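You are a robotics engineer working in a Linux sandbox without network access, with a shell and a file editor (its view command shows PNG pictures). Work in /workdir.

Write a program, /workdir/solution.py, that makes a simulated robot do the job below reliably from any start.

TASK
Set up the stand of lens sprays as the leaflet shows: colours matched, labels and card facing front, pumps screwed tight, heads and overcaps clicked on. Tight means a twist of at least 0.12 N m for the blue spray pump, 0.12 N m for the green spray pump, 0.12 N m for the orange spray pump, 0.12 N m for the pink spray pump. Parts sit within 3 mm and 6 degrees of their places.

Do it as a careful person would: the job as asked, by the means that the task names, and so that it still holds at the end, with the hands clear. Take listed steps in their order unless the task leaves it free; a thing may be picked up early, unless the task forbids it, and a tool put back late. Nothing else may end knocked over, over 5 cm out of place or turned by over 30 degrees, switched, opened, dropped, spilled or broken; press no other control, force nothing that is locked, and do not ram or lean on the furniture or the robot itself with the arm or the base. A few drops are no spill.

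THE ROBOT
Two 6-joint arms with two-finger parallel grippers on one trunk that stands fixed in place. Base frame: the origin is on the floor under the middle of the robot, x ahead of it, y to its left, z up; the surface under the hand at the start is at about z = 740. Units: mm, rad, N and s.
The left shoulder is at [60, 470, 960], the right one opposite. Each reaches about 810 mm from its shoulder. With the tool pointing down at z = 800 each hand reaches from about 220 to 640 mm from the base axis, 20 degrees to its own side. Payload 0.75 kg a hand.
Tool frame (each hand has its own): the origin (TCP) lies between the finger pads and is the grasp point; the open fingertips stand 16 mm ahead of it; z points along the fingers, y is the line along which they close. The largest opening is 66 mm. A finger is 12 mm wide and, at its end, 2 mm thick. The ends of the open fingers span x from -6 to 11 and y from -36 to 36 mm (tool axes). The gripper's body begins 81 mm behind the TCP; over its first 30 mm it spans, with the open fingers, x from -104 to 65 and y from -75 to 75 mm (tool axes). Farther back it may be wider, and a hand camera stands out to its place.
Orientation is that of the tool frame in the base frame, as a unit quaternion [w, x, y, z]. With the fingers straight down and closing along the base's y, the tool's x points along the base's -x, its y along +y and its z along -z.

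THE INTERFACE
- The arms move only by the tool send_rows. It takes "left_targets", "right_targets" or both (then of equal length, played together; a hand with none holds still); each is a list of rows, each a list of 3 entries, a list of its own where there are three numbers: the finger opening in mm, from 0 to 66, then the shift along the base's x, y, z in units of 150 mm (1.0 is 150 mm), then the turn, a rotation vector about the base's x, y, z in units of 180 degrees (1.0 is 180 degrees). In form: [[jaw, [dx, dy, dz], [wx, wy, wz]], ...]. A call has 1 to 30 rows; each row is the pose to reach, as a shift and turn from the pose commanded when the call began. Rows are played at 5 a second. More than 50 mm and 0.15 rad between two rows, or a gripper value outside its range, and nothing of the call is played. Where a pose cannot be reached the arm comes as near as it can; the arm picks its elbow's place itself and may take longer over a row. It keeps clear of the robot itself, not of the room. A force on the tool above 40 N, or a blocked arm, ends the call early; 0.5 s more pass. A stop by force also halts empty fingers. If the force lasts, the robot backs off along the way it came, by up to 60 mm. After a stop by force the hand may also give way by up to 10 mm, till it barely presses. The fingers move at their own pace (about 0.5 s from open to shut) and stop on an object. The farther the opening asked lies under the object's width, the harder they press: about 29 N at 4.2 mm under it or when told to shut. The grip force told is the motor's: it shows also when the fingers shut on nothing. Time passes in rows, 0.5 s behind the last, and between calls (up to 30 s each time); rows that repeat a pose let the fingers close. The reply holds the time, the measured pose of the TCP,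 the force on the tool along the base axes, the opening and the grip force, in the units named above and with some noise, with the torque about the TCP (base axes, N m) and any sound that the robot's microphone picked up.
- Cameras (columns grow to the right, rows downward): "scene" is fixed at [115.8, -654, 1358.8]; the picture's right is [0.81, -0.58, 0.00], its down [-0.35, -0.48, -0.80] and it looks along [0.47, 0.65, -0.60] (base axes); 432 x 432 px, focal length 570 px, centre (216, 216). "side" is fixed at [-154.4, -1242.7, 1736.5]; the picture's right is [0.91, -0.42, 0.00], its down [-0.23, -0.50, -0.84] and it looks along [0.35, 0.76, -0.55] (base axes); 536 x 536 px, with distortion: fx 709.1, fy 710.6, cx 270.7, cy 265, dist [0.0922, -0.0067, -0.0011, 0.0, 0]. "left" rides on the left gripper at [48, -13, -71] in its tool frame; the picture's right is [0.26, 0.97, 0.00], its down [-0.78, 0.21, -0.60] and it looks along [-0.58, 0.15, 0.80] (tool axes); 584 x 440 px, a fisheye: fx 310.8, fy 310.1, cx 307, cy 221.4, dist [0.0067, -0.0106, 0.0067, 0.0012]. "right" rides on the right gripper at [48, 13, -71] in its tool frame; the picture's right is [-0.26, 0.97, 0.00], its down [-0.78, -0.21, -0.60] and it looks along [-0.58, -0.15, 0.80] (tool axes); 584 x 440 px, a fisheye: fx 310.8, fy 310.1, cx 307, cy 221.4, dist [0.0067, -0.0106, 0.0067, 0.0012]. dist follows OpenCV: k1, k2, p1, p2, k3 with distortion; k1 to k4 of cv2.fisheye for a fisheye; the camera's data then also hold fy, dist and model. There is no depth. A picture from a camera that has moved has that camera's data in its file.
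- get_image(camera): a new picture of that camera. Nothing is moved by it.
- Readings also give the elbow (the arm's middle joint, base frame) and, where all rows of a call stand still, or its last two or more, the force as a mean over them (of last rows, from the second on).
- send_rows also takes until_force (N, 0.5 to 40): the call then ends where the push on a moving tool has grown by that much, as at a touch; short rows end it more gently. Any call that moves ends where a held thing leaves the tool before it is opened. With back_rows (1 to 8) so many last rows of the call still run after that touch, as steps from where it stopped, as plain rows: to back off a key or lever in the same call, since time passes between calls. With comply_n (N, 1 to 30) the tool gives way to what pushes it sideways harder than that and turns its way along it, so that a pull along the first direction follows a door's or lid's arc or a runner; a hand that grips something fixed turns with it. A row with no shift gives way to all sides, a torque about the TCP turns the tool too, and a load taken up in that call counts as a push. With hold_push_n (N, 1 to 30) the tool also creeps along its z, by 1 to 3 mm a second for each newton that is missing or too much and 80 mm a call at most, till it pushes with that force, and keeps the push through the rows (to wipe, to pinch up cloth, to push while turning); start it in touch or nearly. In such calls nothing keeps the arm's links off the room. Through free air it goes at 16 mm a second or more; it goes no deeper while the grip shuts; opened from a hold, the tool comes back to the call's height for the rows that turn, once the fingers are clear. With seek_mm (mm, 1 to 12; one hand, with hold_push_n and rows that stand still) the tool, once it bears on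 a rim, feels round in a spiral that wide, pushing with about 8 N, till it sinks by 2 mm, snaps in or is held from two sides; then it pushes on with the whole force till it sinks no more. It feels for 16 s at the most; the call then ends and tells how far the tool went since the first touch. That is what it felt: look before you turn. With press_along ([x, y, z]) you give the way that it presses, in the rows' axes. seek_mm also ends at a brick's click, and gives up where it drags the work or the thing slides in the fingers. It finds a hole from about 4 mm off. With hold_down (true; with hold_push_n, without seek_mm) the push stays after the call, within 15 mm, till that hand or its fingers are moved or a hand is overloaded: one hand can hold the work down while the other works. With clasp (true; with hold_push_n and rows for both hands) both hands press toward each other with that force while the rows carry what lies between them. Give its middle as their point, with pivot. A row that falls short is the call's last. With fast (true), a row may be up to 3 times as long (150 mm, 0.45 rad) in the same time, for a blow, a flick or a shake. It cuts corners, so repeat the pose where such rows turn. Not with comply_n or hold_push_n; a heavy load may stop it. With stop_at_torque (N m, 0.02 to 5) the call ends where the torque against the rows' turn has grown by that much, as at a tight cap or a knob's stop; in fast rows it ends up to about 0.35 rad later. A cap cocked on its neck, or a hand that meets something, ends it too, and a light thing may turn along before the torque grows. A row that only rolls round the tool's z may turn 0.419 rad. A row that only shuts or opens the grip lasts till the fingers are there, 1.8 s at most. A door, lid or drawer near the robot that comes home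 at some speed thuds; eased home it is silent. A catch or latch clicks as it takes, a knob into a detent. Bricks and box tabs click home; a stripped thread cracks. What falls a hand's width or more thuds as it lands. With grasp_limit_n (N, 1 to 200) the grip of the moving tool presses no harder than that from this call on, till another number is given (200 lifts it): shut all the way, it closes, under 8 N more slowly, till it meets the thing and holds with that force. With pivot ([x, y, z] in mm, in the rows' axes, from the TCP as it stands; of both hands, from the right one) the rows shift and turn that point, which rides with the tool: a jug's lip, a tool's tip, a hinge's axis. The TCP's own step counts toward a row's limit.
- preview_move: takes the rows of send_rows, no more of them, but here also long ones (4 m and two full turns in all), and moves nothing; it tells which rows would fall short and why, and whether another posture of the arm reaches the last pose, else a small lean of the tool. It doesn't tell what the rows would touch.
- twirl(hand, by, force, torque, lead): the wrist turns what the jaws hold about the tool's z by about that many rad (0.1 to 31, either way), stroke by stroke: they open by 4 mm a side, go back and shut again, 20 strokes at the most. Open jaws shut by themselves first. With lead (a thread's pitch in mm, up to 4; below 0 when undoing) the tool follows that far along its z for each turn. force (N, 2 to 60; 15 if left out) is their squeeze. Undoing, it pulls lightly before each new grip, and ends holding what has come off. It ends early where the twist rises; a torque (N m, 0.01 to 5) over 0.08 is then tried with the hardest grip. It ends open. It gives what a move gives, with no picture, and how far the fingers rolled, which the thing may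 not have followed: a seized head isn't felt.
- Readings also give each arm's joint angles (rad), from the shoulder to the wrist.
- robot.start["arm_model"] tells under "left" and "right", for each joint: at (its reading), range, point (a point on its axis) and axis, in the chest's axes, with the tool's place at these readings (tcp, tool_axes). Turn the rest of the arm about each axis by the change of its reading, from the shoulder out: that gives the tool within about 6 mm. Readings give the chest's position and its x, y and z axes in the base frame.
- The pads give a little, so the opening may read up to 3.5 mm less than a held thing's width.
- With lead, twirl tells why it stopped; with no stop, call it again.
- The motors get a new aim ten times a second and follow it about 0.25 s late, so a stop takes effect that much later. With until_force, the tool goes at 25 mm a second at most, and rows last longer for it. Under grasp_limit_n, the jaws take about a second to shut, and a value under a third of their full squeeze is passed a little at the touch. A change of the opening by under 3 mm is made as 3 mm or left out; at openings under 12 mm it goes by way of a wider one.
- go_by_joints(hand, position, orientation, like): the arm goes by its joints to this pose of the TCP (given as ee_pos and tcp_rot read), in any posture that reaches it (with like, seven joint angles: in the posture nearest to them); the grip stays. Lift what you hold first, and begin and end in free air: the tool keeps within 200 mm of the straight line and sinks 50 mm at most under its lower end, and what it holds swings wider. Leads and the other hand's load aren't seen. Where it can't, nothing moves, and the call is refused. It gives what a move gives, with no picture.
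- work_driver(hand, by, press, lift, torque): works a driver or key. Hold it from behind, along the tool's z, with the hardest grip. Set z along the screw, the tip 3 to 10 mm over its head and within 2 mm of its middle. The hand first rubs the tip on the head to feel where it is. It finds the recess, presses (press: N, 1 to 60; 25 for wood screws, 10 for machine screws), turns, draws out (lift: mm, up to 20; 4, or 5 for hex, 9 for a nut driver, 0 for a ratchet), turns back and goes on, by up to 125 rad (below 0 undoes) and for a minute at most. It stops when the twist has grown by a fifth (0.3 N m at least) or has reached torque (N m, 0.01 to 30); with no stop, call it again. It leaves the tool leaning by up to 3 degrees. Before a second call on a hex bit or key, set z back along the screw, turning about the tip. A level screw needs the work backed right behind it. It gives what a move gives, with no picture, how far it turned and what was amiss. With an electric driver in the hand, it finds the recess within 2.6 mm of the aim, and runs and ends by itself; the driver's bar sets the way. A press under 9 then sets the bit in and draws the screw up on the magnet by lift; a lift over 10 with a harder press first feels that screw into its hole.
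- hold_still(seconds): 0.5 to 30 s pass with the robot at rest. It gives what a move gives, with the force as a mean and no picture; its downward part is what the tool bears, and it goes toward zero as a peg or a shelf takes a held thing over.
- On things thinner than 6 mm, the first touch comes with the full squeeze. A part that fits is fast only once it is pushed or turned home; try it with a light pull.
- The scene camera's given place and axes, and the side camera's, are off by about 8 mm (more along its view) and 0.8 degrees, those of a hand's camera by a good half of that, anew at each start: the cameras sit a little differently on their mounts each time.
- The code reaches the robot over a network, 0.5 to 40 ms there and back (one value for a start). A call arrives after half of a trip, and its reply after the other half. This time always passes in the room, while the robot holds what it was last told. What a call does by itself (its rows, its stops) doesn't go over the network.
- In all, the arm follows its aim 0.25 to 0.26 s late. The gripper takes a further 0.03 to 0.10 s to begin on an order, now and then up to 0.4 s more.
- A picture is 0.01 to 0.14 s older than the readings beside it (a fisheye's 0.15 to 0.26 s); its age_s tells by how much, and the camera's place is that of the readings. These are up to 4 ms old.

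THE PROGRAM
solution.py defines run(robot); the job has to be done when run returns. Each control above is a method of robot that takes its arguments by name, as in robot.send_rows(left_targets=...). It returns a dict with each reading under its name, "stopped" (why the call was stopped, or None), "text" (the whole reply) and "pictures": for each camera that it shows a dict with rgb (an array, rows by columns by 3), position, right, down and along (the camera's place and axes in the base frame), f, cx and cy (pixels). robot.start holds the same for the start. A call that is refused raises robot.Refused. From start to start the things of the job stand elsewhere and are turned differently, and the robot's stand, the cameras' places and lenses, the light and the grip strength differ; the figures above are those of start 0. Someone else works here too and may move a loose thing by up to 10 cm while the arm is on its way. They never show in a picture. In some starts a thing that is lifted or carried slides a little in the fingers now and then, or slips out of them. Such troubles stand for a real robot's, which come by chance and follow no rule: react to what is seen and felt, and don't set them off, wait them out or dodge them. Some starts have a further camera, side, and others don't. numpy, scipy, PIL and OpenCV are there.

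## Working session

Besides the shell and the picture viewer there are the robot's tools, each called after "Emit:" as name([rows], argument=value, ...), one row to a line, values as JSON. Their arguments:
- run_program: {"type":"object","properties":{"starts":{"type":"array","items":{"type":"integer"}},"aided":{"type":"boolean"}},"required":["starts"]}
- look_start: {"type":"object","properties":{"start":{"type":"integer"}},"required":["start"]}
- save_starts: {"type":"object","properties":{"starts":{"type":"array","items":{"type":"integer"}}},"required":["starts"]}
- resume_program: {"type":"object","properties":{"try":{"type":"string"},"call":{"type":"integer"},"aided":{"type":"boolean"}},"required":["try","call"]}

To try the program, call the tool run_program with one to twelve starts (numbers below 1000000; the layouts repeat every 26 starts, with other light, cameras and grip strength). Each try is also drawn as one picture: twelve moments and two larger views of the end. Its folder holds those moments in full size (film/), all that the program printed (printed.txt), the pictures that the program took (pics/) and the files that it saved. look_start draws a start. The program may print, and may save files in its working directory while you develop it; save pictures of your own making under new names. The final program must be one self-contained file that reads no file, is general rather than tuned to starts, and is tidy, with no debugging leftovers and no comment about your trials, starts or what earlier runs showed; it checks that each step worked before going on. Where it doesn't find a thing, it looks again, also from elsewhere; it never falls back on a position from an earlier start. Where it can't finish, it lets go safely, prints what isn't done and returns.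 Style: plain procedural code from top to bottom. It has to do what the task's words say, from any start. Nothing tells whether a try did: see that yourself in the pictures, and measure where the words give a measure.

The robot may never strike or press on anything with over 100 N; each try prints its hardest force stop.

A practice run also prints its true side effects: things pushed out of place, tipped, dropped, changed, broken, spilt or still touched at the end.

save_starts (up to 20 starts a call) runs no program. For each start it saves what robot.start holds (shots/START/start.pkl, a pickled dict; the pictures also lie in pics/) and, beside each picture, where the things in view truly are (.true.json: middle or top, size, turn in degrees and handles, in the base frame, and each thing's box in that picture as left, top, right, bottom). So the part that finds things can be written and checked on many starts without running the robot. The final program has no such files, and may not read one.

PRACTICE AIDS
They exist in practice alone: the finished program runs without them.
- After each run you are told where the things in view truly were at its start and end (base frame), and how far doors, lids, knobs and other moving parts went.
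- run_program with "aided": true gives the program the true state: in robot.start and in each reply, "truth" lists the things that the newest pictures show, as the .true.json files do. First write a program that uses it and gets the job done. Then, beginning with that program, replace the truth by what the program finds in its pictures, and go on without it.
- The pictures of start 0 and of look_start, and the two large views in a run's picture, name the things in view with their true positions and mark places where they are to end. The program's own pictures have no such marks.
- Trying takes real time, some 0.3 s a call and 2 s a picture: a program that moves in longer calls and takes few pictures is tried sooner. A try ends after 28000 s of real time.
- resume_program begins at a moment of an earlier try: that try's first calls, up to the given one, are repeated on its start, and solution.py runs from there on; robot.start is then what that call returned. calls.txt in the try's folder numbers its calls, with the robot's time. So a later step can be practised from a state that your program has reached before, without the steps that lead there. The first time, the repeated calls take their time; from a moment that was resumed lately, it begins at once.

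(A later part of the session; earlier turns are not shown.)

View /tmp/m.png

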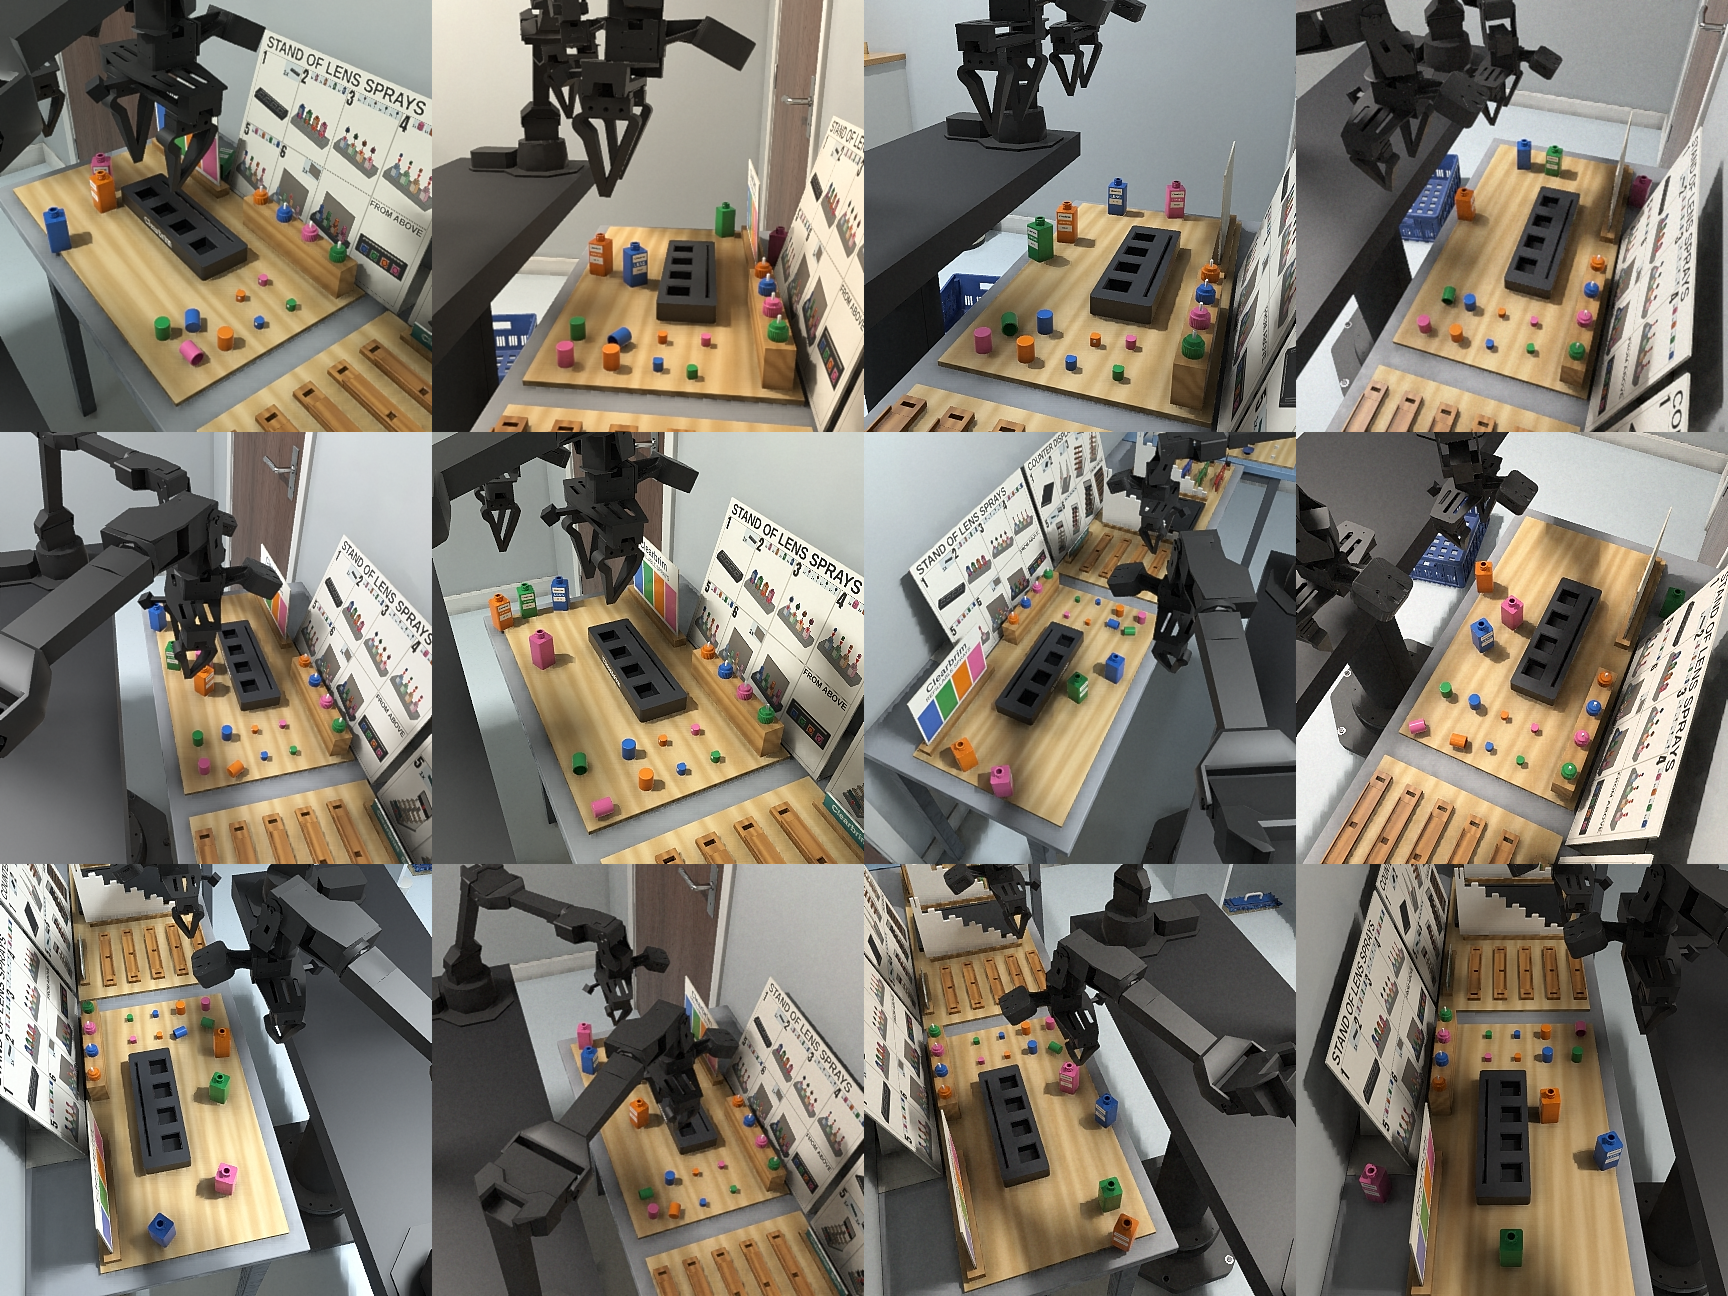

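```bash
cd /workdir; cat > /tmp/summ2.py <<'E'
import json,glob,pickle
for s in range(26):
    th={}
    for f in glob.glob(f'shots/{s}/pics/*.true.json'):
        for t in json.load(open(f))['things']: th[t['name']]=t
    st=pickle.load(open(f'shots/{s}/start.pkl','rb'))
    c=th.get('header card',{}).get('centre')
    print('== start',s, 'side' in st['pictures'], 'card',c, th.get('header card',{}).get('yaw'), len(th))
    out=[]
    for k in sorted(th, key=lambda n:(n.split()[-1],n)):
        t=th[k]
        if 'bottle' in k or t['yaw']!=-90 or t['tilt'] not in(0,2):
            out.append(f"{k.split()[0][0]}{k.split()[-1][:4]} {[int(x) for x in t['centre']]} y{int(t['yaw'])} t{t['tilt']}")
    print('   ',' | '.join(out))
    print('    pumps',[(k[0],th[k]['centre'][1]-c[1]) for k in sorted(th) if 'pump' in k], [k for k in th if not any(w in k for w in ('bottle','pump','head','overcap'))])
E
python3 /tmp/summ2.py; python3 -c "
from PIL import Image
W=Image.new('RGB',(432*4,432*4))
for i in range(14):
    W.paste(Image.open(f'shots/{i+12}/pics/000_scene.png'),(432*(i%4),432*(i//4)))
W.save('/tmp/m.png')
"
```

```text
== start 0 True card [640.0, 180.0, 835.0] -90.0 16
    bbott [335, 100, 786] y75 t0 | gbott [710, 153, 757] y-60 t90 | obott [447, 158, 786] y-91 t0 | pbott [473, 212, 786] y-32 t0 | ohead [504, -177, 756] y-59 t0 | bover [416, -180, 760] y-122 t90
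    pumps [('b', -295.0), ('g', -415.0), ('o', -235.0), ('p', -355.0)] []
== start 1 True card [590.0, 130.0, 835.0] -90.0 16
    bbott [379, -32, 786] y36 t0 | gbott [542, 234, 786] y116 t0 | obott [311, 5, 786] y-18 t0 | pbott [642, 106, 777] y152 t0 | ghead [486, -295, 756] y112 t0 | bover [385, -235, 760] y149 t90
    pumps [('b', -295.0), ('g', -415.0), ('o', -235.0), ('p', -355.0)] []
== start 2 True card [590.0, 180.0, 835.0] -90.0 16
    bbott [365, 283, 786] y0 t0 | gbott [292, 37, 786] y-28 t0 | obott [311, 121, 786] y6 t0 | pbott [482, 304, 786] y22 t0 | ohead [458, -179, 756] y2 t0 | gover [337, -186, 760] y117 t90
    pumps [('b', -295.0), ('g', -415.0), ('o', -235.0), ('p', -355.0)] []
== start 3 True card [590.0, 130.0, 835.0] -90.0 16
    bbott [361, 198, 786] y106 t0 | gbott [435, 195, 786] y-2 t0 | obott [290, -2, 786] y96 t0 | pbott [641, 158, 777] y77 t0 | ghead [511, -272, 756] y-154 t0 | gover [339, -215, 760] y101 t90
    pumps [('b', -295.0), ('g', -415.0), ('o', -235.0), ('p', -355.0)] []
== start 4 True card [590.0, 230.0, 835.0] -90.0 16
    bbott [288, 264, 786] y-132 t0 | gbott [310, 110, 786] y-25 t0 | obott [363, 18, 786] y39 t0 | pbott [377, 82, 786] y62 t0 | oover [380, -202, 760] y-152 t90
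    pumps [('b', -295.0), ('g', -415.0), ('o', -235.0), ('p', -355.0)] []
== start 5 True card [590.0, 130.0, 835.0] -90.0 16
    bbott [418, 253, 786] y-27 t0 | gbott [342, 254, 786] y-2 t0 | obott [281, 231, 786] y18 t0 | pbott [325, 67, 786] y112 t0 | gover [304, -214, 760] y75 t90
    pumps [('b', -295.0), ('g', -415.0), ('o', -235.0), ('p', -355.0)] []
== start 6 True card [690.0, 130.0, 835.0] -90.0 16
    bbott [420, -92, 786] y-8 t0 | gbott [473, -8, 786] y-103 t0 | obott [606, 230, 786] y61 t0 | pbott [511, 246, 786] y-59 t0 | bhead [549, -298, 756] y155 t0 | bover [481, -237, 760] y-4 t90 | gover [435, -232, 760] y-156 t90
    pumps [('b', -295.0), ('g', -415.0), ('o', -235.0), ('p', -355.0)] []
== start 7 True card [640.0, 180.0, 835.0] -90.0 16
    bbott [389, -44, 786] y58 t0 | gbott [707, 187, 777] y95 t0 | obott [330, 87, 786] y115 t0 | pbott [420, 28, 786] y162 t0 | oover [439, -248, 760] y-171 t90
    pumps [('b', -295.0), ('g', -415.0), ('o', -235.0), ('p', -355.0)] []
== start 8 True card [590.0, 180.0, 835.0] -90.0 16
    bbott [501, 273, 786] y-47 t0 | gbott [342, 10, 786] y56 t0 | obott [313, -102, 786] y-5 t0 | pbott [372, 205, 786] y-30 t0 | bover [396, -166, 760] y-163 t90 | gover [329, -180, 760] y147 t90
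    pumps [('b', -295.0), ('g', -415.0), ('o', -235.0), ('p', -355.0)] []
== start 9 True card [590.0, 180.0, 835.0] -90.0 16
    bbott [306, 208, 786] y49 t0 | gbott [391, 139, 786] y-100 t0 | obott [371, 7, 786] y-70 t0 | pbott [316, 298, 786] y157 t0 | bhead [429, -244, 756] y168 t0 | gover [323, -189, 760] y2 t90 | oover [366, -246, 760] y-120 t90
    pumps [('b', -295.0), ('g', -415.0), ('o', -235.0), ('p', -355.0)] []
== start 10 True card [590.0, 130.0, 835.0] -90.0 16
    bbott [285, 12, 786] y116 t0 | gbott [340, 188, 786] y-89 t0 | obott [339, 261, 786] y135 t0 | pbott [332, -92, 786] y141 t0 | gover [332, -205, 760] y128 t90
    pumps [('b', -295.0), ('g', -415.0), ('o', -235.0), ('p', -355.0)] []
== start 11 True card [590.0, 230.0, 835.0] -90.0 16
    bbott [294, 121, 786] y-160 t0 | gbott [461, 290, 786] y-91 t0 | obott [388, 23, 786] y94 t0 | pbott [683, 174, 777] y164 t0
    pumps [('b', -295.0), ('g', -415.0), ('o', -235.0), ('p', -355.0)] []
== start 12 True card [640.0, 80.0, 835.0] -90.0 16
    bbott [372, -72, 786] y179 t0 | gbott [581, 177, 786] y175 t0 | obott [397, -151, 786] y174 t0 | pbott [357, 36, 786] y4 t0 | ohead [487, -256, 756] y-102 t0
    pumps [('b', -295.0), ('g', -415.0), ('o', -235.0), ('p', -355.0)] []
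== start 13 True card [590.0, 230.0, 835.0] -90.0 16
    bbott [299, 286, 786] y-143 t0 | gbott [392, 344, 786] y158 t0 | obott [436, 279, 786] y-8 t0 | pbott [390, 109, 786] y9 t0 | bover [374, -103, 760] y51 t90 | oover [371, -199, 760] y80 t90
    pumps [('b', -295.0), ('g', -415.0), ('o', -235.0), ('p', -355.0)] []
== start 14 True card [690.0, 130.0, 835.0] -90.0 16
    bbott [462, 157, 786] y57 t0 | gbott [600, 256, 786] y157 t0 | obott [551, 188, 786] y159 t0 | pbott [402, 26, 786] y-95 t0 | bhead [551, -275, 756] y-91 t0 | ghead [618, -265, 756] y-144 t0 | ohead [556, -209, 756] y-135 t0
    pumps [('b', -295.0), ('g', -415.0), ('o', -235.0), ('p', -355.0)] []
== start 15 True card [690.0, 80.0, 835.0] -90.0 16
    bbott [468, 144, 786] y-173 t0 | gbott [489, -92, 786] y-110 t0 | obott [387, -52, 786] y-94 t0 | pbott [481, -20, 786] y65 t0 | bhead [542, -353, 756] y20 t0 | ghead [587, -347, 756] y170 t0 | phead [584, -263, 756] y-4 t0 | bover [469, -270, 760] y-161 t90 | gover [407, -271, 760] y-55 t90
    pumps [('b', -295.0), ('g', -415.0), ('o', -235.0), ('p', -355.0)] []
== start 16 True card [590.0, 230.0, 835.0] -90.0 16
    bbott [428, 356, 786] y-97 t0 | gbott [308, 226, 786] y118 t0 | obott [433, 291, 786] y-29 t0 | pbott [390, 103, 786] y-55 t0 | bhead [426, -177, 756] y147 t0 | ghead [487, -177, 756] y144 t0 | bover [387, -105, 760] y158 t90 | gover [306, -121, 760] y-106 t90
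    pumps [('b', -295.0), ('g', -415.0), ('o', -235.0), ('p', -355.0)] []
== start 17 True card [590.0, 230.0, 835.0] -90.0 16
    bbott [298, 97, 786] y71 t0 | gbott [299, 357, 786] y71 t0 | obott [412, 310, 786] y25 t0 | pbott [491, 335, 786] y-118 t0 | bhead [435, -203, 756] y-40 t0 | phead [489, -117, 756] y139 t0
    pumps [('b', -295.0), ('g', -415.0), ('o', -235.0), ('p', -355.0)] []
== start 18 True card [640.0, 130.0, 835.0] -90.0 16
    bbott [434, -45, 786] y15 t0 | gbott [719, 165, 757] y8 t90 | obott [426, -129, 786] y-88 t0 | pbott [355, 136, 786] y-148 t0 | phead [573, -219, 756] y-126 t0 | bover [444, -216, 760] y139 t90
    pumps [('b', -295.0), ('g', -415.0), ('o', -235.0), ('p', -355.0)] []
== start 19 True card [690.0, 130.0, 835.0] -90.0 16
    bbott [475, 158, 786] y-158 t0 | gbott [539, 194, 786] y-101 t0 | obott [400, 45, 786] y-60 t0 | pbott [436, -44, 786] y-57 t0 | phead [586, -216, 756] y56 t0
    pumps [('b', -295.0), ('g', -415.0), ('o', -235.0), ('p', -355.0)] []
== start 20 True card [640.0, 230.0, 835.0] -90.0 16
    bbott [432, 167, 786] y65 t0 | gbott [727, 229, 777] y-177 t0 | obott [416, 302, 786] y-84 t0 | pbott [443, 358, 786] y-29 t0 | phead [536, -100, 756] y-158 t0 | oover [423, -175, 760] y163 t90
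    pumps [('b', -295.0), ('g', -415.0), ('o', -235.0), ('p', -355.0)] []
== start 21 True card [590.0, 80.0, 835.0] -90.0 16
    bbott [537, 211, 786] y56 t0 | gbott [668, 86, 777] y44 t0 | obott [373, -81, 786] y-49 t0 | pbott [334, 78, 786] y-135 t0 | ohead [454, -267, 756] y-121 t0
    pumps [('b', -295.0), ('g', -415.0), ('o', -235.0), ('p', -355.0)] []
== start 22 True card [590.0, 180.0, 835.0] -90.0 16
    bbott [517, 298, 786] y-155 t0 | gbott [356, 103, 786] y-37 t0 | obott [675, 150, 777] y-92 t0 | pbott [291, 74, 786] y-39 t0 | bhead [443, -223, 756] y153 t0
    pumps [('b', -295.0), ('g', -415.0), ('o', -235.0), ('p', -355.0)] []
== start 23 True card [590.0, 130.0, 835.0] -90.0 16
    bbott [432, 218, 786] y65 t0 | gbott [313, -24, 786] y121 t0 | obott [280, -91, 786] y-59 t0 | pbott [670, 170, 777] y49 t0 | ghead [494, -300, 756] y124 t0 | gover [341, -224, 760] y-6 t90 | oover [400, -304, 760] y-26 t90
    pumps [('b', -295.0), ('g', -415.0), ('o', -235.0), ('p', -355.0)] []
== start 24 True card [640.0, 180.0, 835.0] -90.0 16
    bbott [354, 252, 786] y-36 t0 | gbott [491, 230, 786] y44 t0 | obott [445, 306, 786] y35 t0 | pbott [441, 21, 786] y-28 t0 | bover [450, -186, 760] y153 t90
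    pumps [('b', -295.0), ('g', -415.0), ('o', -235.0), ('p', -355.0)] []
== start 25 True card [640.0, 80.0, 835.0] -90.0 16
    bbott [448, 90, 786] y87 t0 | gbott [594, 126, 786] y-48 t0 | obott [332, 61, 786] y-154 t0 | pbott [437, 203, 786] y-79 t0 | ohead [473, -285, 756] y-78 t0 | oover [429, -326, 760] y-65 t90
    pumps [('b', -295.0), ('g', -415.0), ('o', -235.0), ('p', -355.0)] []
```

View /tmp/m.png

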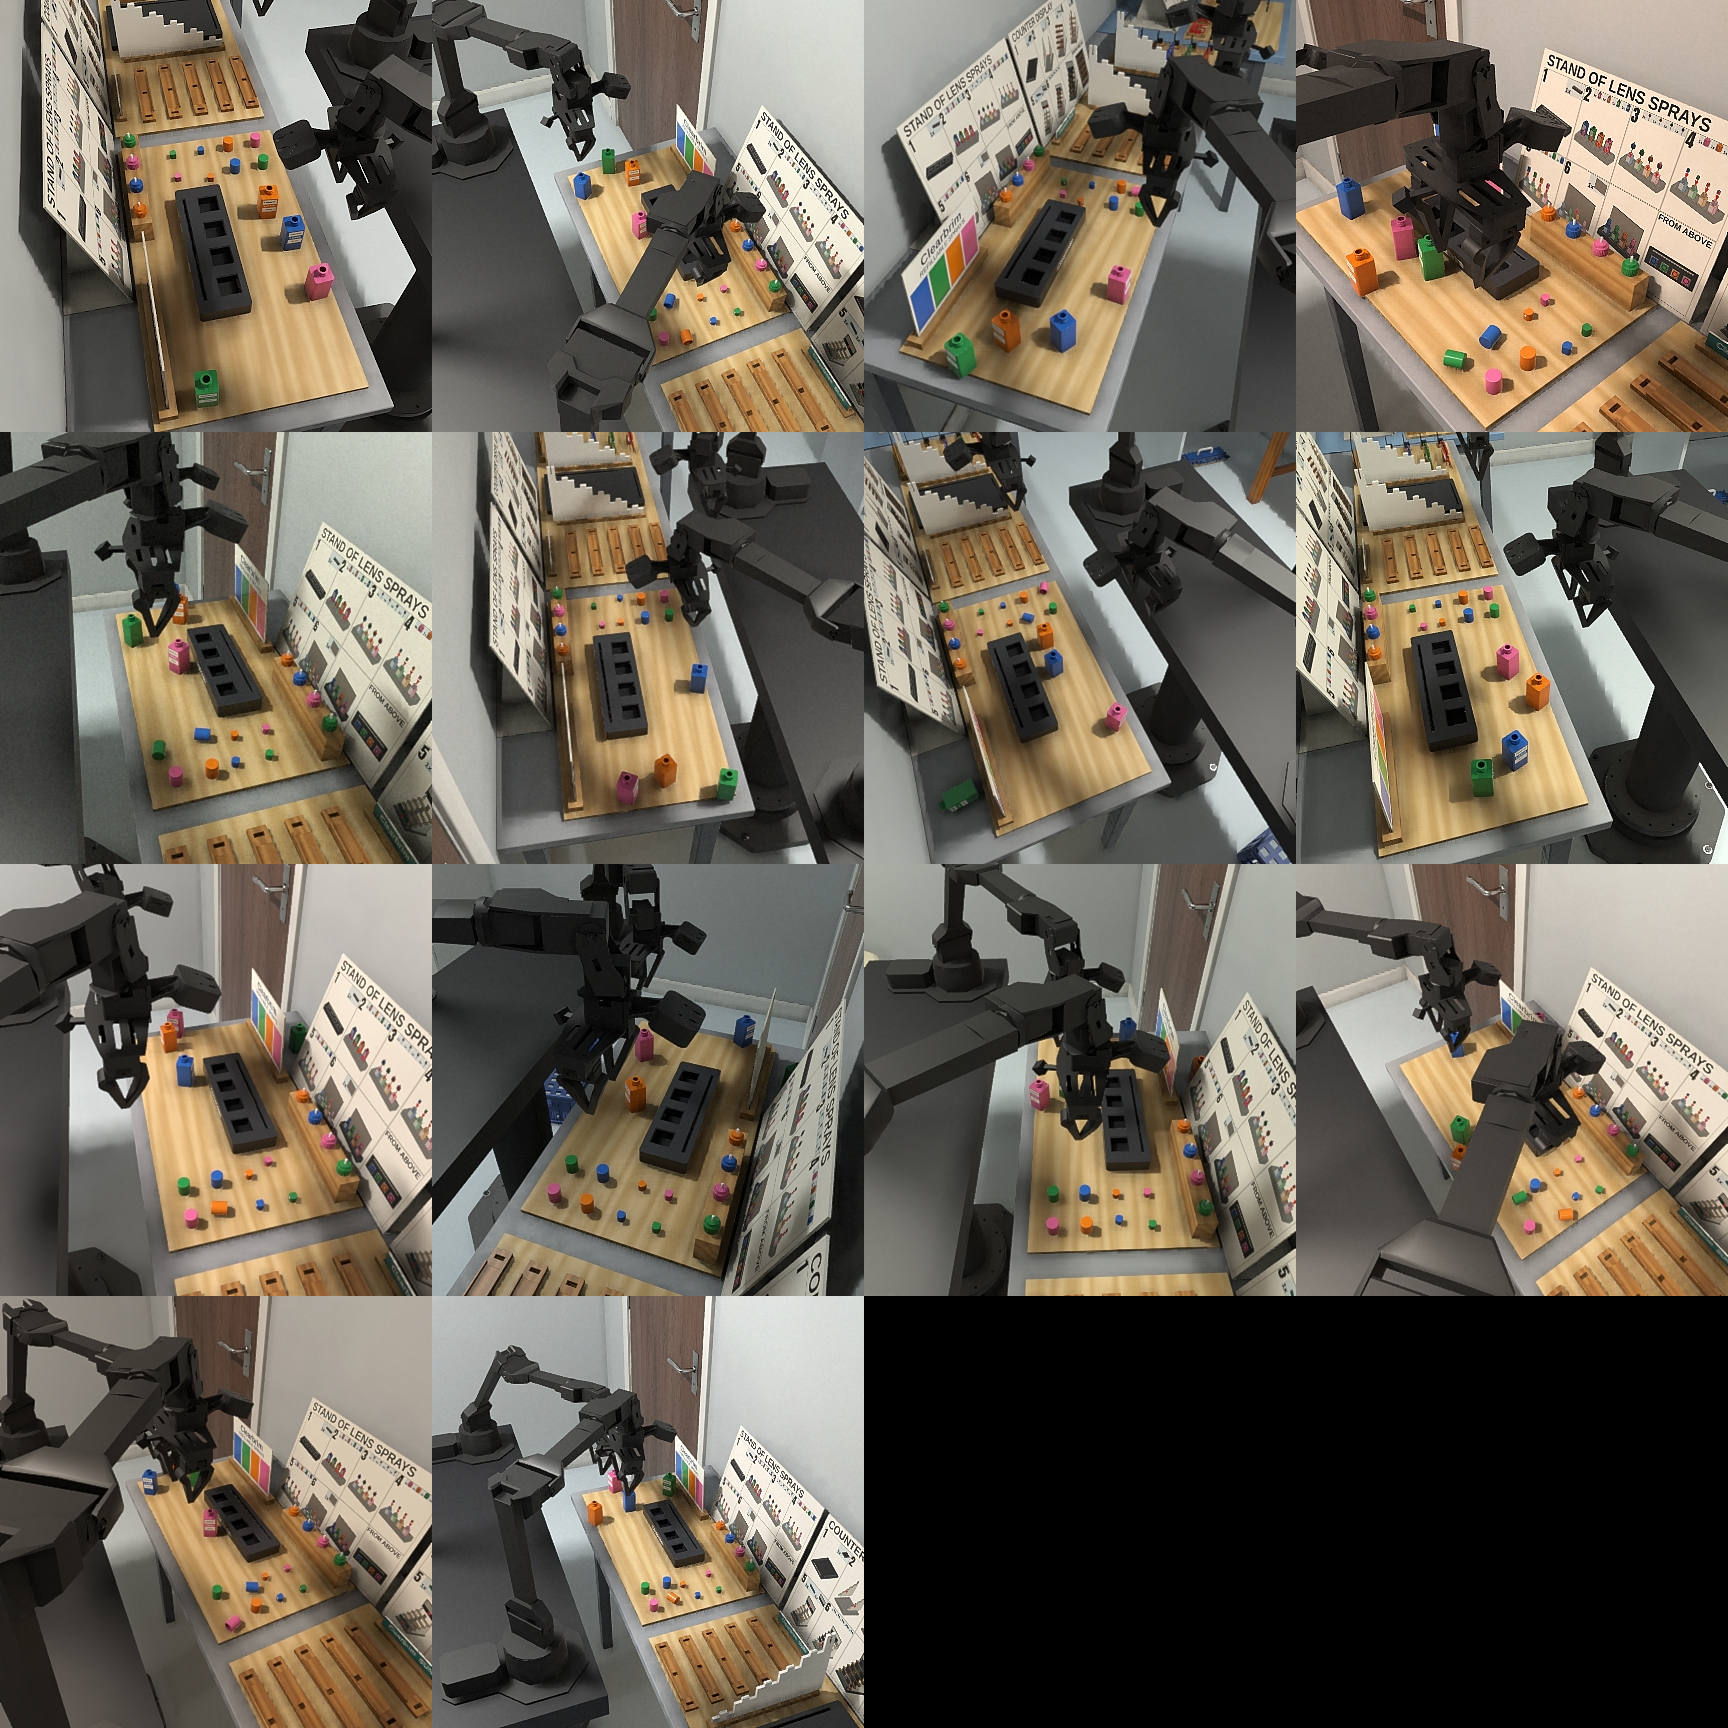

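```bash
cd /workdir; cat > solution.py <<'E'
import numpy as np, pickle
from scipy.spatial.transform import Rotation as Rot

def quat(R):
    q=Rot.from_matrix(R).as_quat(); return [float(q[3]),float(q[0]),float(q[1]),float(q[2])]
DOWN=np.array([[-1,0,0],[0,1,0],[0,0,-1.]])
def run(robot):
    print({k:v for k,v in robot.start.items() if k not in('pictures','text','arm_model')})
    print([m for m in dir(robot) if not m.startswith('_')])
    cmd={h:(np.array(robot.start[h+'_ee_pos']),Rot.from_quat(np.roll(robot.start[h+'_tcp_rot'],-1)).as_matrix()) for h in('left','right')}
    def go(h,p,R,jaw=66):
        p0,R0=cmd[h]; p=np.array(p,float)
        w=Rot.from_matrix(R@R0.T).as_rotvec()
        n=int(max(np.linalg.norm(p-p0)/35,np.linalg.norm(w)/0.13,1))+1
        rows=[[jaw,list((p-p0)*(i+1)/n/150),list(w*(i+1)/n/np.pi)] for i in range(n)]
        rows+= [rows[-1]]*2
        r=robot.send_rows(**{h+'_targets':rows})
        print(p,r['text'],list(r['pictures']))
        cmd[h]=(p,R)
    def pic(h):
        r=robot.get_image(camera=h); print(r['text'],r.keys())
    ry=lambda a:Rot.from_euler('y',a,degrees=True).as_matrix()
    rz=lambda a:Rot.from_euler('z',a,degrees=True).as_matrix()
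    go('left',[330,300,1000],DOWN)
    for p in ([520,-170,980],[540,-60,960],[540,-220,960]):
        go('right',p,ry(-30)@DOWN); pic('right')
    go('right',[560,-100,870],ry(-30)@DOWN); pic('right')
    go('right',[560,-220,870],ry(-30)@DOWN); pic('right')
    go('right',[560,-160,860],DOWN); pic('right')
    go('right',[500,-200,800],DOWN); pic('right')
    go('right',[400,-200,815],DOWN); pic('right')
    go('right',[400,-200,900],DOWN)
    go('right',[480,0,900],DOWN);pic('right')
    go('right',[480,0,830],DOWN);pic('right')
    go('right',[480,0,900],DOWN)
    go('right',[350,-300,1000],DOWN)
    go('left',[530,150,950],DOWN); pic('left')
    go('left',[560,150,1020],DOWN); pic('left')
    go('left',[680,150,1020],DOWN); pic('left')
    pic('scene')
E
```

```text
(no output)
```

Emit:
run_program(starts=[0], aided=true)

```text
start 0: the program ran to its end; ended at 30 s after 31 calls; force stops 0; side effects: none; picture: runs/003_start0/film.png
truly, at the start (base frame, mm): blue atomiser bottle middle [335.0, 100.0, 786.0], turned 75.0 degrees; green atomiser bottle middle [710.0, 153.0, 757.0], turned -60.0 degrees; orange atomiser bottle middle [447.0, 158.0, 786.0], turned -91.0 degrees; pink atomiser bottle middle [473.0, 212.0, 786.0], turned -32.0 degrees; header card middle [640.0, 180.0, 835.0], turned -90.0 degrees; blue spray pump middle [638.0, -115.0, 795.0], turned -90.0 degrees; blue spray head middle [493.0, -235.0, 756.0], turned -90.0 degrees; blue overcap middle [416.0, -180.0, 760.0], turned -122.0 degrees; green spray pump middle [638.0, -235.0, 795.0], turned -90.0 degrees; green spray head middle [553.0, -235.0, 756.0], turned -90.0 degrees; green overcap middle [373.0, -170.0, 762.0], turned -90.0 degrees; orange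 spray pump middle [638.0, -55.0, 795.0], turned -90.0 degrees; orange spray head middle [504.0, -177.0, 756.0], turned -59.0 degrees; orange overcap middle [433.0, -235.0, 762.0], turned -90.0 degrees; pink spray pump middle [638.0, -175.0, 795.0], turned -90.0 degrees; pink spray head middle [553.0, -170.0, 756.0], turned -90.0 degrees
truly, at the end (base frame, mm): blue atomiser bottle middle [335.0, 100.0, 786.0], turned 75.0 degrees; green atomiser bottle middle [710.0, 153.0, 757.0], turned -60.0 degrees; orange atomiser bottle middle [447.0, 158.0, 786.0], turned -91.0 degrees; pink atomiser bottle middle [473.0, 212.0, 786.0], turned -32.0 degrees; header card middle [640.0, 180.0, 835.0], turned -90.0 degrees; blue spray pump middle [638.0, -115.0, 795.0], turned -90.0 degrees; blue spray head middle [493.0, -235.0, 756.0], turned -90.0 degrees; blue overcap middle [416.0, -180.0, 760.0], turned -122.0 degrees; green spray pump middle [638.0, -235.0, 795.0], turned -90.0 degrees; green spray head middle [553.0, -235.0, 756.0], turned -90.0 degrees; green overcap middle [373.0, -170.0, 762.0], turned -90.0 degrees; orange spray pump middle [638.0, -55.0, 795.0], turned -90.0 degrees; orange spray head middle [504.0, -177.0, 756.0], turned -59.0 degrees; orange overcap middle [433.0, -235.0, 762.0], turned -90.0 degrees; pink spray pump middle [638.0, -175.0, 795.0], turned -90.0 degrees; pink spray head middle [553.0, -170.0, 756.0], turned -90.0 degrees
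-0.2]
right_mean force: [7.28, 3.6, 0.57]
right_ft_torque: [0.04, -0.25, -0.01]
right_grip_width: 66.1
right_gripper_force: 0.0
right_joint angles: [0.461, -0.148, 0.0, 1.957, 0.0, 1.333, 0.463]
right_elbow: [73.0, -463.1, 1265.0]
left joints allow a turn about the tool's z of: [3.491, -2.443]
chest position: [-0.0, -0.1, 960.2]
chest axes: [[1.0, 0.0, 0.0], [0.0, 1.0, 0.0], [0.0, 0.0, 1.0]] []
taken dict_keys(['stopped', 'text', 'taken', 'truth', 'pictures'])
[ 560.  150. 1020.] clock: 29.4
left_ee_pos: [535.6, 152.0, 958.9]
left_tcp_rot: [-0.002, 0.001, 1.0, -0.002]
left_wrist_force: [-3.6, 2.2, 1.2]
left_ft_torque: [0.0, -0.15, 0.02]
left_grip_width: 66.1
left_gripper_force: 0.0
left_joint angles: [0.588, 1.021, 0.0, 0.237, 0.005, 1.885, 0.586]
left_elbow: [298.9, 310.9, 1066.1]
left hand out of reach, approached as far as the arm can: row 1 (row 1: the arm is stretched; short by 14.0 mm and 0.0 rad)
right_ee_pos: [334.2, -333.3, 995.0]
right_tcp_rot: [0.0, 0.001, 1.0, 0.0]
right_wrist_force: [6.1, 3.9, 0.8]
right_ft_torque: [0.04, -0.25, -0.02]
right_grip_width: 66.1
right_gripper_force: 0.1
right_joint angles: [0.461, -0.148, 0.0, 1.957, 0.0, 1.333, 0.463]
right_elbow: [73.0, -463.1, 1265.0]
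left joints allow a turn about the tool's z of: [3.491, -2.443]
chest position: [-0.0, -0.1, 960.2]
chest axes: [[1.0, 0.0, 0.0], [0.0, 1.0, 0.0], [0.0, 0.0, 1.0]] []
taken dict_keys(['stopped', 'text', 'taken', 'truth', 'pictures'])
[ 680.  150. 1020.] clock: 30.2
left_ee_pos: [536.0, 151.7, 958.5]
left_tcp_rot: [-0.001, 0.001, 1.0, -0.002]
left_wrist_force: [-2.8, 2.2, 1.7]
left_ft_torque: [-0.05, -0.2, 0.03]
left_grip_width: 66.1
left_gripper_force: 0.1
left_joint angles: [0.588, 1.03, 0.0, 0.222, 0.005, 1.89, 0.586]
left_elbow: [300.1, 309.9, 1063.9]
left hand out of reach, approached as far as the arm can: row 1 (row 1: the arm is stretched; short by 29.0 mm and 0.0 rad)
right_ee_pos: [334.2, -333.3, 995.0]
right_tcp_rot: [0.0, 0.001, 1.0, 0.0]
right_wrist_force: [5.9, 2.9, 0.7]
right_ft_torque: [0.05, -0.27, 0.03]
right_grip_width: 66.1
right_gripper_force: 0.1
right_joint angles: [0.461, -0.148, 0.0, 1.957, 0.0, 1.333, 0.463]
right_elbow: [73.0, -463.1, 1265.0]
left joints allow a turn about the tool's z of: [3.491, -2.443]
chest position: [-0.0, -0.1, 960.2]
chest axes: [[1.0, 0.0, 0.0], [0.0, 1.0, 0.0], [0.0, 0.0, 1.0]] []
taken dict_keys(['stopped', 'text', 'taken', 'truth', 'pictures'])
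taken dict_keys(['stopped', 'text', 'taken', 'truth', 'pictures'])
```

```bash
cd /workdir; ls -R runs/003_start0; cat runs/003_start0/calls.txt | cut -c1-200; head -c 5000 runs/003_start0/printed.txt; grep -E "ee_pos|reach|^\[" runs/003_start0/printed.txt | cut -c1-200
```

```text
runs/003_start0:
calls.txt
film
film.png
pics
printed.txt
solution.py

runs/003_start0/film:
00_0s.png
01_6s.png
02_6s.png
03_12s.png
04_17s.png
05_17s.png
06_23s.png
07_23s.png
08_29s.png
09_30s.png
10_30s.png
11_30s.png

runs/003_start0/pics:
000_left.json
000_left.png
000_right.json
000_right.png
000_scene.json
000_scene.png
000_side.json
000_side.png
003_right.json
003_right.png
006_right.json
006_right.png
008_right.json
008_right.png
010_right.json
010_right.png
013_right.json
013_right.png
015_right.json
015_right.png
017_right.json
017_right.png
020_right.json
020_right.png
023_right.json
023_right.png
025_right.json
025_right.png
031_left.json
031_left.png
033_left.json
033_left.png
035_left.json
035_left.png
036_scene.json
036_scene.png
1 2.2 s send_rows
2 4.3 s send_rows
3 4.3 s get_image
4 6.0 s send_rows
5 6.1 s get_image
6 8.0 s send_rows
7 8.0 s get_image
8 10.0 s send_rows
9 10.0 s get_image
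10 11.7 s send_rows
11 11.8 s get_image
12 13.7 s send_rows
13 13.7 s get_image
14 15.3 s send_rows
15 15.3 s get_image
16 16.8 s send_rows
17 16.9 s get_image
18 18.4 s send_rows
19 20.2 s send_rows
20 20.2 s get_image
21 21.7 s send_rows
22 21.8 s get_image
23 22.9 s send_rows
24 26.0 s send_rows
25 28.6 s send_rows
26 28.6 s get_image
27 29.4 s send_rows
28 29.4 s get_image
29 30.2 s send_rows
30 30.2 s get_image
31 30.2 s get_image
{'stopped': None, 'clock': 0.0, 'left_ee_pos': [338.3, 99.0, 990.9], 'left_tcp_rot': [-0.006, 0.002, 1.0, 0.007], 'left_wrist_force': [-0.4, -0.2, 1.0], 'left_ft_torque': [0.04, -0.03, -0.01], 'left_grip_width': 66.1, 'left_gripper_force': 0.1, 'left_joint angles': [0.927, 0.387, 0.0, 1.265, 0.002, 1.506, 0.922], 'left_elbow': [160.9, 335.1, 1215.1], 'right_ee_pos': [352.3, -224.2, 1066.3], 'right_tcp_rot': [-0.006, -0.002, 1.0, -0.005], 'right_wrist_force': [0.9, -0.6, 1.0], 'right_ft_torque': [-0.02, 0.01, 0.0], 'right_grip_width': 66.1, 'right_gripper_force': 0.0, 'right_joint angles': [0.7, 0.087, 0.0, 1.443, 0.0, 1.628, 0.696], 'right_elbow': [125.0, -414.9, 1254.0], 'chest position': [-0.0, -0.1, 960.2], 'chest axes': [[1.0, 0.0004, 0.0], [-0.0004, 1.0, 0.0], [0.0, 0.0, 1.0]], 'truth': [{'name': 'blue atomiser bottle', 'centre': [335.0, 100.0, 786.0], 'size': [34.0, 34.0, 74.0], 'yaw': 75.0, 'tilt': 0, 'foot_top_z': [749.0, 823.0]}, {'name': 'green atomiser bottle', 'centre': [710.0, 153.0, 757.0], 'size': [34.0, 34.0, 74.0], 'yaw': -60.0, 'tilt': 90, 'foot_top_z': [740.0, 774.0]}, {'name': 'orange atomiser bottle', 'centre': [447.0, 158.0, 786.0], 'size': [34.0, 34.0, 74.0], 'yaw': -91.0, 'tilt': 0, 'foot_top_z': [749.0, 823.0]}, {'name': 'pink atomiser bottle', 'centre': [473.0, 212.0, 786.0], 'size': [34.0, 34.0, 74.0], 'yaw': -32.0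, 'tilt': 0, 'foot_top_z': [749.0, 823.0]}, {'name': 'header card', 'centre': [640.0, 180.0, 835.0], 'size': [220.0, 3.0, 170.0], 'yaw': -90.0, 'tilt': 2, 'foot_top_z': [750.0, 920.0]}, {'name': 'blue spray pump', 'centre': [638.0, -115.0, 795.0], 'size': [25.0, 25.0, 80.0], 'yaw': -90.0, 'tilt': 0, 'foot_top_z': [755.0, 835.0]}, {'name': 'blue spray head', 'centre': [493.0, -235.0, 756.0], 'size': [14.0, 14.0, 14.0], 'yaw': -90.0, 'tilt': 0, 'foot_top_z': [749.0, 763.0]}, {'name': 'blue overcap', 'centre': [416.0, -180.0, 760.0], 'size': [22.0, 22.0, 27.0], 'yaw': -122.0, 'tilt': 90, 'foot_top_z': [749.0, 771.0]}, {'name': 'green spray pump', 'centre': [638.0, -235.0, 795.0], 'size': [25.0, 25.0, 80.0], 'yaw': -90.0, 'tilt': 0, 'foot_top_z': [755.0, 835.0]}, {'name': 'green spray head', 'centre': [553.0, -235.0, 756.0], 'size': [14.0, 14.0, 14.0], 'yaw': -90.0, 'tilt': 0, 'foot_top_z': [749.0, 763.0]}, {'name': 'green overcap', 'centre': [373.0, -170.0, 762.0], 'size': [22.0, 22.0, 27.0], 'yaw': -90.0, 'tilt': 0, 'foot_top_z': [749.0, 776.0]}, {'name': 'orange spray pump', 'centre': [638.0, -55.0, 795.0], 'size': [25.0, 25.0, 80.0], 'yaw': -90.0, 'tilt': 0, 'foot_top_z': [755.0, 835.0]}, {'name': 'orange spray head', 'centre': [504.0, -177.0, 756.0], 'size': [14.0, 14.0, 14.0], 'yaw': -59.0, 'tilt': 0, 'foot_top_z': [749.0, 763.0]}, {'name': 'orange overcap', 'centre': [433.0, -235.0, 762.0], 'size': [22.0, 22.0, 27.0], 'yaw': -90.0, 'tilt': 0, 'foot_top_z': [749.0, 776.0]}, {'name': 'pink spray pump', 'centre': [638.0, -175.0, 795.0], 'size': [25.0, 25.0, 80.0], 'yaw': -90.0, 'tilt': 0, 'foot_top_z': [755.0, 835.0]}, {'name': 'pink spray head', 'centre': [553.0, -170.0, 756.0], 'size': [14.0, 14.0, 14.0], 'yaw': -90.0, 'tilt': 0, 'foot_top_z': [749.0, 763.0]}]}
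['Refused', 'start']
[ 330.  300. 1000.] clock: 2.2
left_ee_pos: [330.9, 298.2, 1004.4]
left_tcp_rot: [-0.004, 0.0, 1.0, 0.0]
left_wrist_force: [7.0, -4.6, 1.8]
left_mean force: [6.26, -4.04, 1.53]
left_ft_torque: [0.18, 0.1, 0.02]
left_grip_width: 66.1
left_gripper_force: 0.1
left_joint angles: [0.562, -0.103, 0.0, 1.876, 0.005, 1.377, 0.56]
left_elbow: [84.0, 454.8, 1265.1]
right_ee_pos: [352.0, -224.1, 1066.3]
right_tcp_rot: [-0.006, -0.001, 1.0, -0.004]
right_wrist_force: [-0.2, 0.8, 0.2]
right_mean force: [0.54, 0.64, 0.51]
right_ft_torque: [-0.06, -0.04, 0.02]
right_grip_width: 66.1
right_gripper_force: 0.0
right_joint angles: [0.7, 0.087, 0.0, 1.443, 0.002, 1.628, 0.696]
right_elbow: [125.0, -414.9, 1254.0]
left joints allow a turn about the tool's z of: [3.491, -2.443]
chest position: [-0.0, -0.1, 960.2]
chest axes: [[1.0, 0.0, 0.0], [0.0, 1.0, 0.0], [0.0, 0.0, 1.0]] []
[ 520. -170.  980.] clock: 4.3
left_ee_pos: [330.9, 298.2, 1004.4]
left_tcp_rot: [-0.004, 0.0, 1.0, 0.0]
left_wrist_force: [6.6, -4.6, 2.1]
left_mean force: [6.63, -4.55, 1.46]
left_ft_torque: [0.18, 0.14, -0.02]
left_grip_width: 66.1
left_gripper_force: 0.0
left_joint angles: [0.562, -0.103, 0.0, 1.876, 0.005, 1.377, 0.56]
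left_elbow: [84.0, 454.8, 1265.1]
right_ee_pos: [514.1, -170.1, 973.6]
right_tcp_rot: [0.252, -0.003, 0.968, -0.002]
right_wrist_force: [-7.1, -6.3, -0.9]
right_mean force: [-7.24, -5.56, -1.18]
right_ft_torque: [-0.09, 0.19, -0.07]
right_grip_width: 66.1
right_gripper_force: 0.1
right_joint angles: [0.7, 0.407, 0.0, 1.379, -0.387, 0.99, 0.846]
right_elbow: [193.1, -357.8, 1211.9]
right joints allow a turn about the tool's z of: [2.094, -3.84]
chest position: [-0.0, -0.1, 960.2]
chest axes: [[1.0, 0.0, 0.0], [0.0, 1.0, 0.0], [0.0, 0.0, 1.0]] []
taken dict_keys(['stopped', 'text', 'taken', 'truth', 'pictures'])
[540. -6{'stopped': None, 'clock': 0.0, 'left_ee_pos': [338.3, 99.0, 990.9], 'left_tcp_rot': [-0.006, 0.002, 1.0, 0.007], 'left_wrist_force': [-0.4, -0.2, 1.0], 'left_ft_torque': [0.04, -0.03, -0.01], 'left_g
['Refused', 'start']
[ 330.  300. 1000.] clock: 2.2
left_ee_pos: [330.9, 298.2, 1004.4]
right_ee_pos: [352.0, -224.1, 1066.3]
[ 520. -170.  980.] clock: 4.3
left_ee_pos: [330.9, 298.2, 1004.4]
right_ee_pos: [514.1, -170.1, 973.6]
[540. -60. 960.] clock: 6.0
left_ee_pos: [330.9, 298.2, 1004.4]
right_ee_pos: [539.7, -62.0, 955.0]
[ 540. -220.  960.] clock: 8.0
left_ee_pos: [330.9, 298.2, 1004.4]
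right_ee_pos: [539.0, -223.0, 946.6]
[ 560. -100.  870.] clock: 10.0
left_ee_pos: [330.9, 298.2, 1004.4]
right_ee_pos: [558.5, -101.0, 866.9]
[ 560. -220.  870.] clock: 11.7
left_ee_pos: [330.9, 298.2, 1004.4]
right_ee_pos: [557.1, -221.9, 855.4]
[ 560. -160.  860.] clock: 13.7
left_ee_pos: [330.9, 298.2, 1004.4]
right_ee_pos: [555.7, -162.3, 855.1]
[ 500. -200.  800.] clock: 15.3
left_ee_pos: [330.9, 298.2, 1004.4]
right_ee_pos: [493.2, -201.4, 787.0]
[ 400. -200.  815.] clock: 16.8
left_ee_pos: [330.9, 298.2, 1004.4]
right_ee_pos: [394.5, -203.4, 807.4]
[ 400. -200.  900.] clock: 18.4
left_ee_pos: [330.9, 298.2, 1004.4]
right_ee_pos: [393.0, -204.1, 887.2]
[480.   0. 900.] clock: 20.2
left_ee_pos: [330.9, 298.3, 1004.4]
right_ee_pos: [463.5, -39.6, 897.4]
right hand out of reach, approached as far as the arm can: row 6 (row 6: the arm is stretched; short by 7.0 mm and 0.0 rad)
[480.   0. 830.] clock: 21.7
left_ee_pos: [331.0, 298.2, 1004.4]
right_ee_pos: [462.8, -39.0, 813.2]
[480.   0. 900.] clock: 22.9
left_ee_pos: [331.0, 298.2, 1004.4]
right_ee_pos: [462.1, -39.1, 882.0]
right hand out of reach, approached as far as the arm can: row 3 (row 3: the arm is stretched; short by 6.0 mm and 0.0 rad)
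[ 350. -300. 1000.] clock: 26.0
left_ee_pos: [330.9, 298.2, 1004.4]
right_ee_pos: [334.2, -333.2, 995.0]
[530. 150. 950.] clock: 28.6
left_ee_pos: [532.7, 154.0, 946.7]
right_ee_pos: [334.2, -333.3, 995.0]
[ 560.  150. 1020.] clock: 29.4
left_ee_pos: [535.6, 152.0, 958.9]
left hand out of reach, approached as far as the arm can: row 1 (row 1: the arm is stretched; short by 14.0 mm and 0.0 rad)
right_ee_pos: [334.2, -333.3, 995.0]
[ 680.  150. 1020.] clock: 30.2
left_ee_pos: [536.0, 151.7, 958.5]
left hand out of reach, approached as far as the arm can: row 1 (row 1: the arm is stretched; short by 29.0 mm and 0.0 rad)
right_ee_pos: [334.2, -333.3, 995.0]
```

View /workdir/runs/003_start0/film.png

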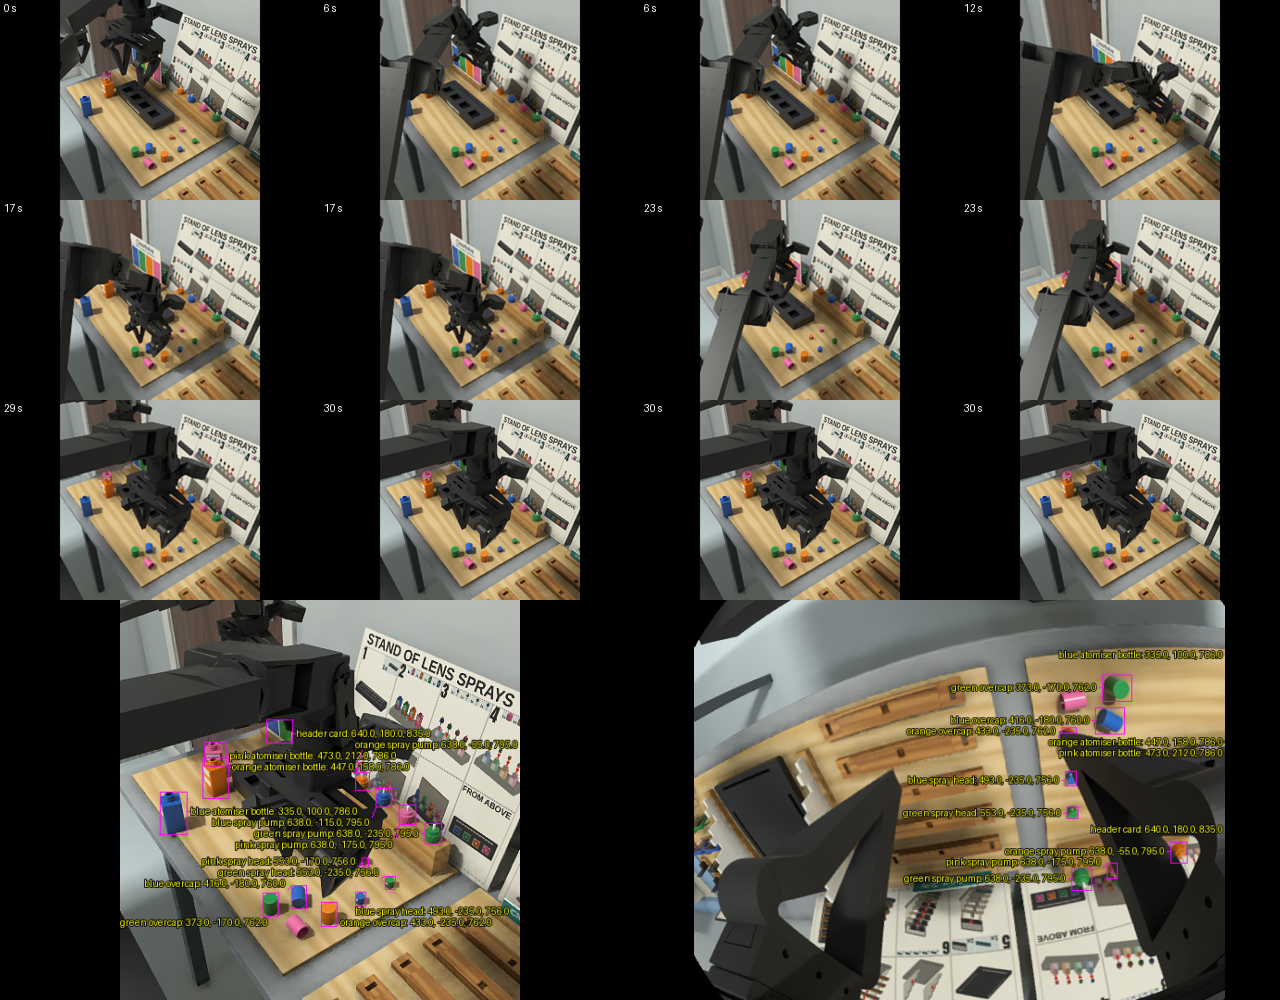

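```bash
cd /workdir; mkdir -p tools; cat > tools/mont.py <<'E'
import sys
from PIL import Image, ImageDraw
# usage: mont.py out cols scale rot files...
out,cols,scale,rot=sys.argv[1],int(sys.argv[2]),float(sys.argv[3]),int(sys.argv[4])
fs=sys.argv[5:]
ims=[]
for f in fs:
    im=Image.open(f).convert('RGB')
    if rot and ('left' in f or 'right' in f or rot==2): im=im.rotate(180)
    im=im.resize((int(im.width*scale),int(im.height*scale)),Image.BICUBIC)
    ImageDraw.Draw(im).text((3,3),f.split('/')[-1],fill=(255,255,0))
    ims.append(im)
w=max(i.width for i in ims);h=max(i.height for i in ims)
W=Image.new('RGB',(w*cols,h*((len(ims)+cols-1)//cols)))
for i,im in enumerate(ims): W.paste(im,(w*(i%cols),h*(i//cols)))
W.save(out)
E
cd runs/003_start0/pics; python3 ../../../tools/mont.py /tmp/m.png 2 1.6 1 003_right.png 006_right.png 008_right.png 010_right.png;  python3 ../../../tools/mont.py /tmp/m2.png 3 1.0 1 013_right.png 015_right.png 017_right.png 020_right.png 023_right.png 025_right.png 031_left.png 033_left.png
```

```text
(no output)
```

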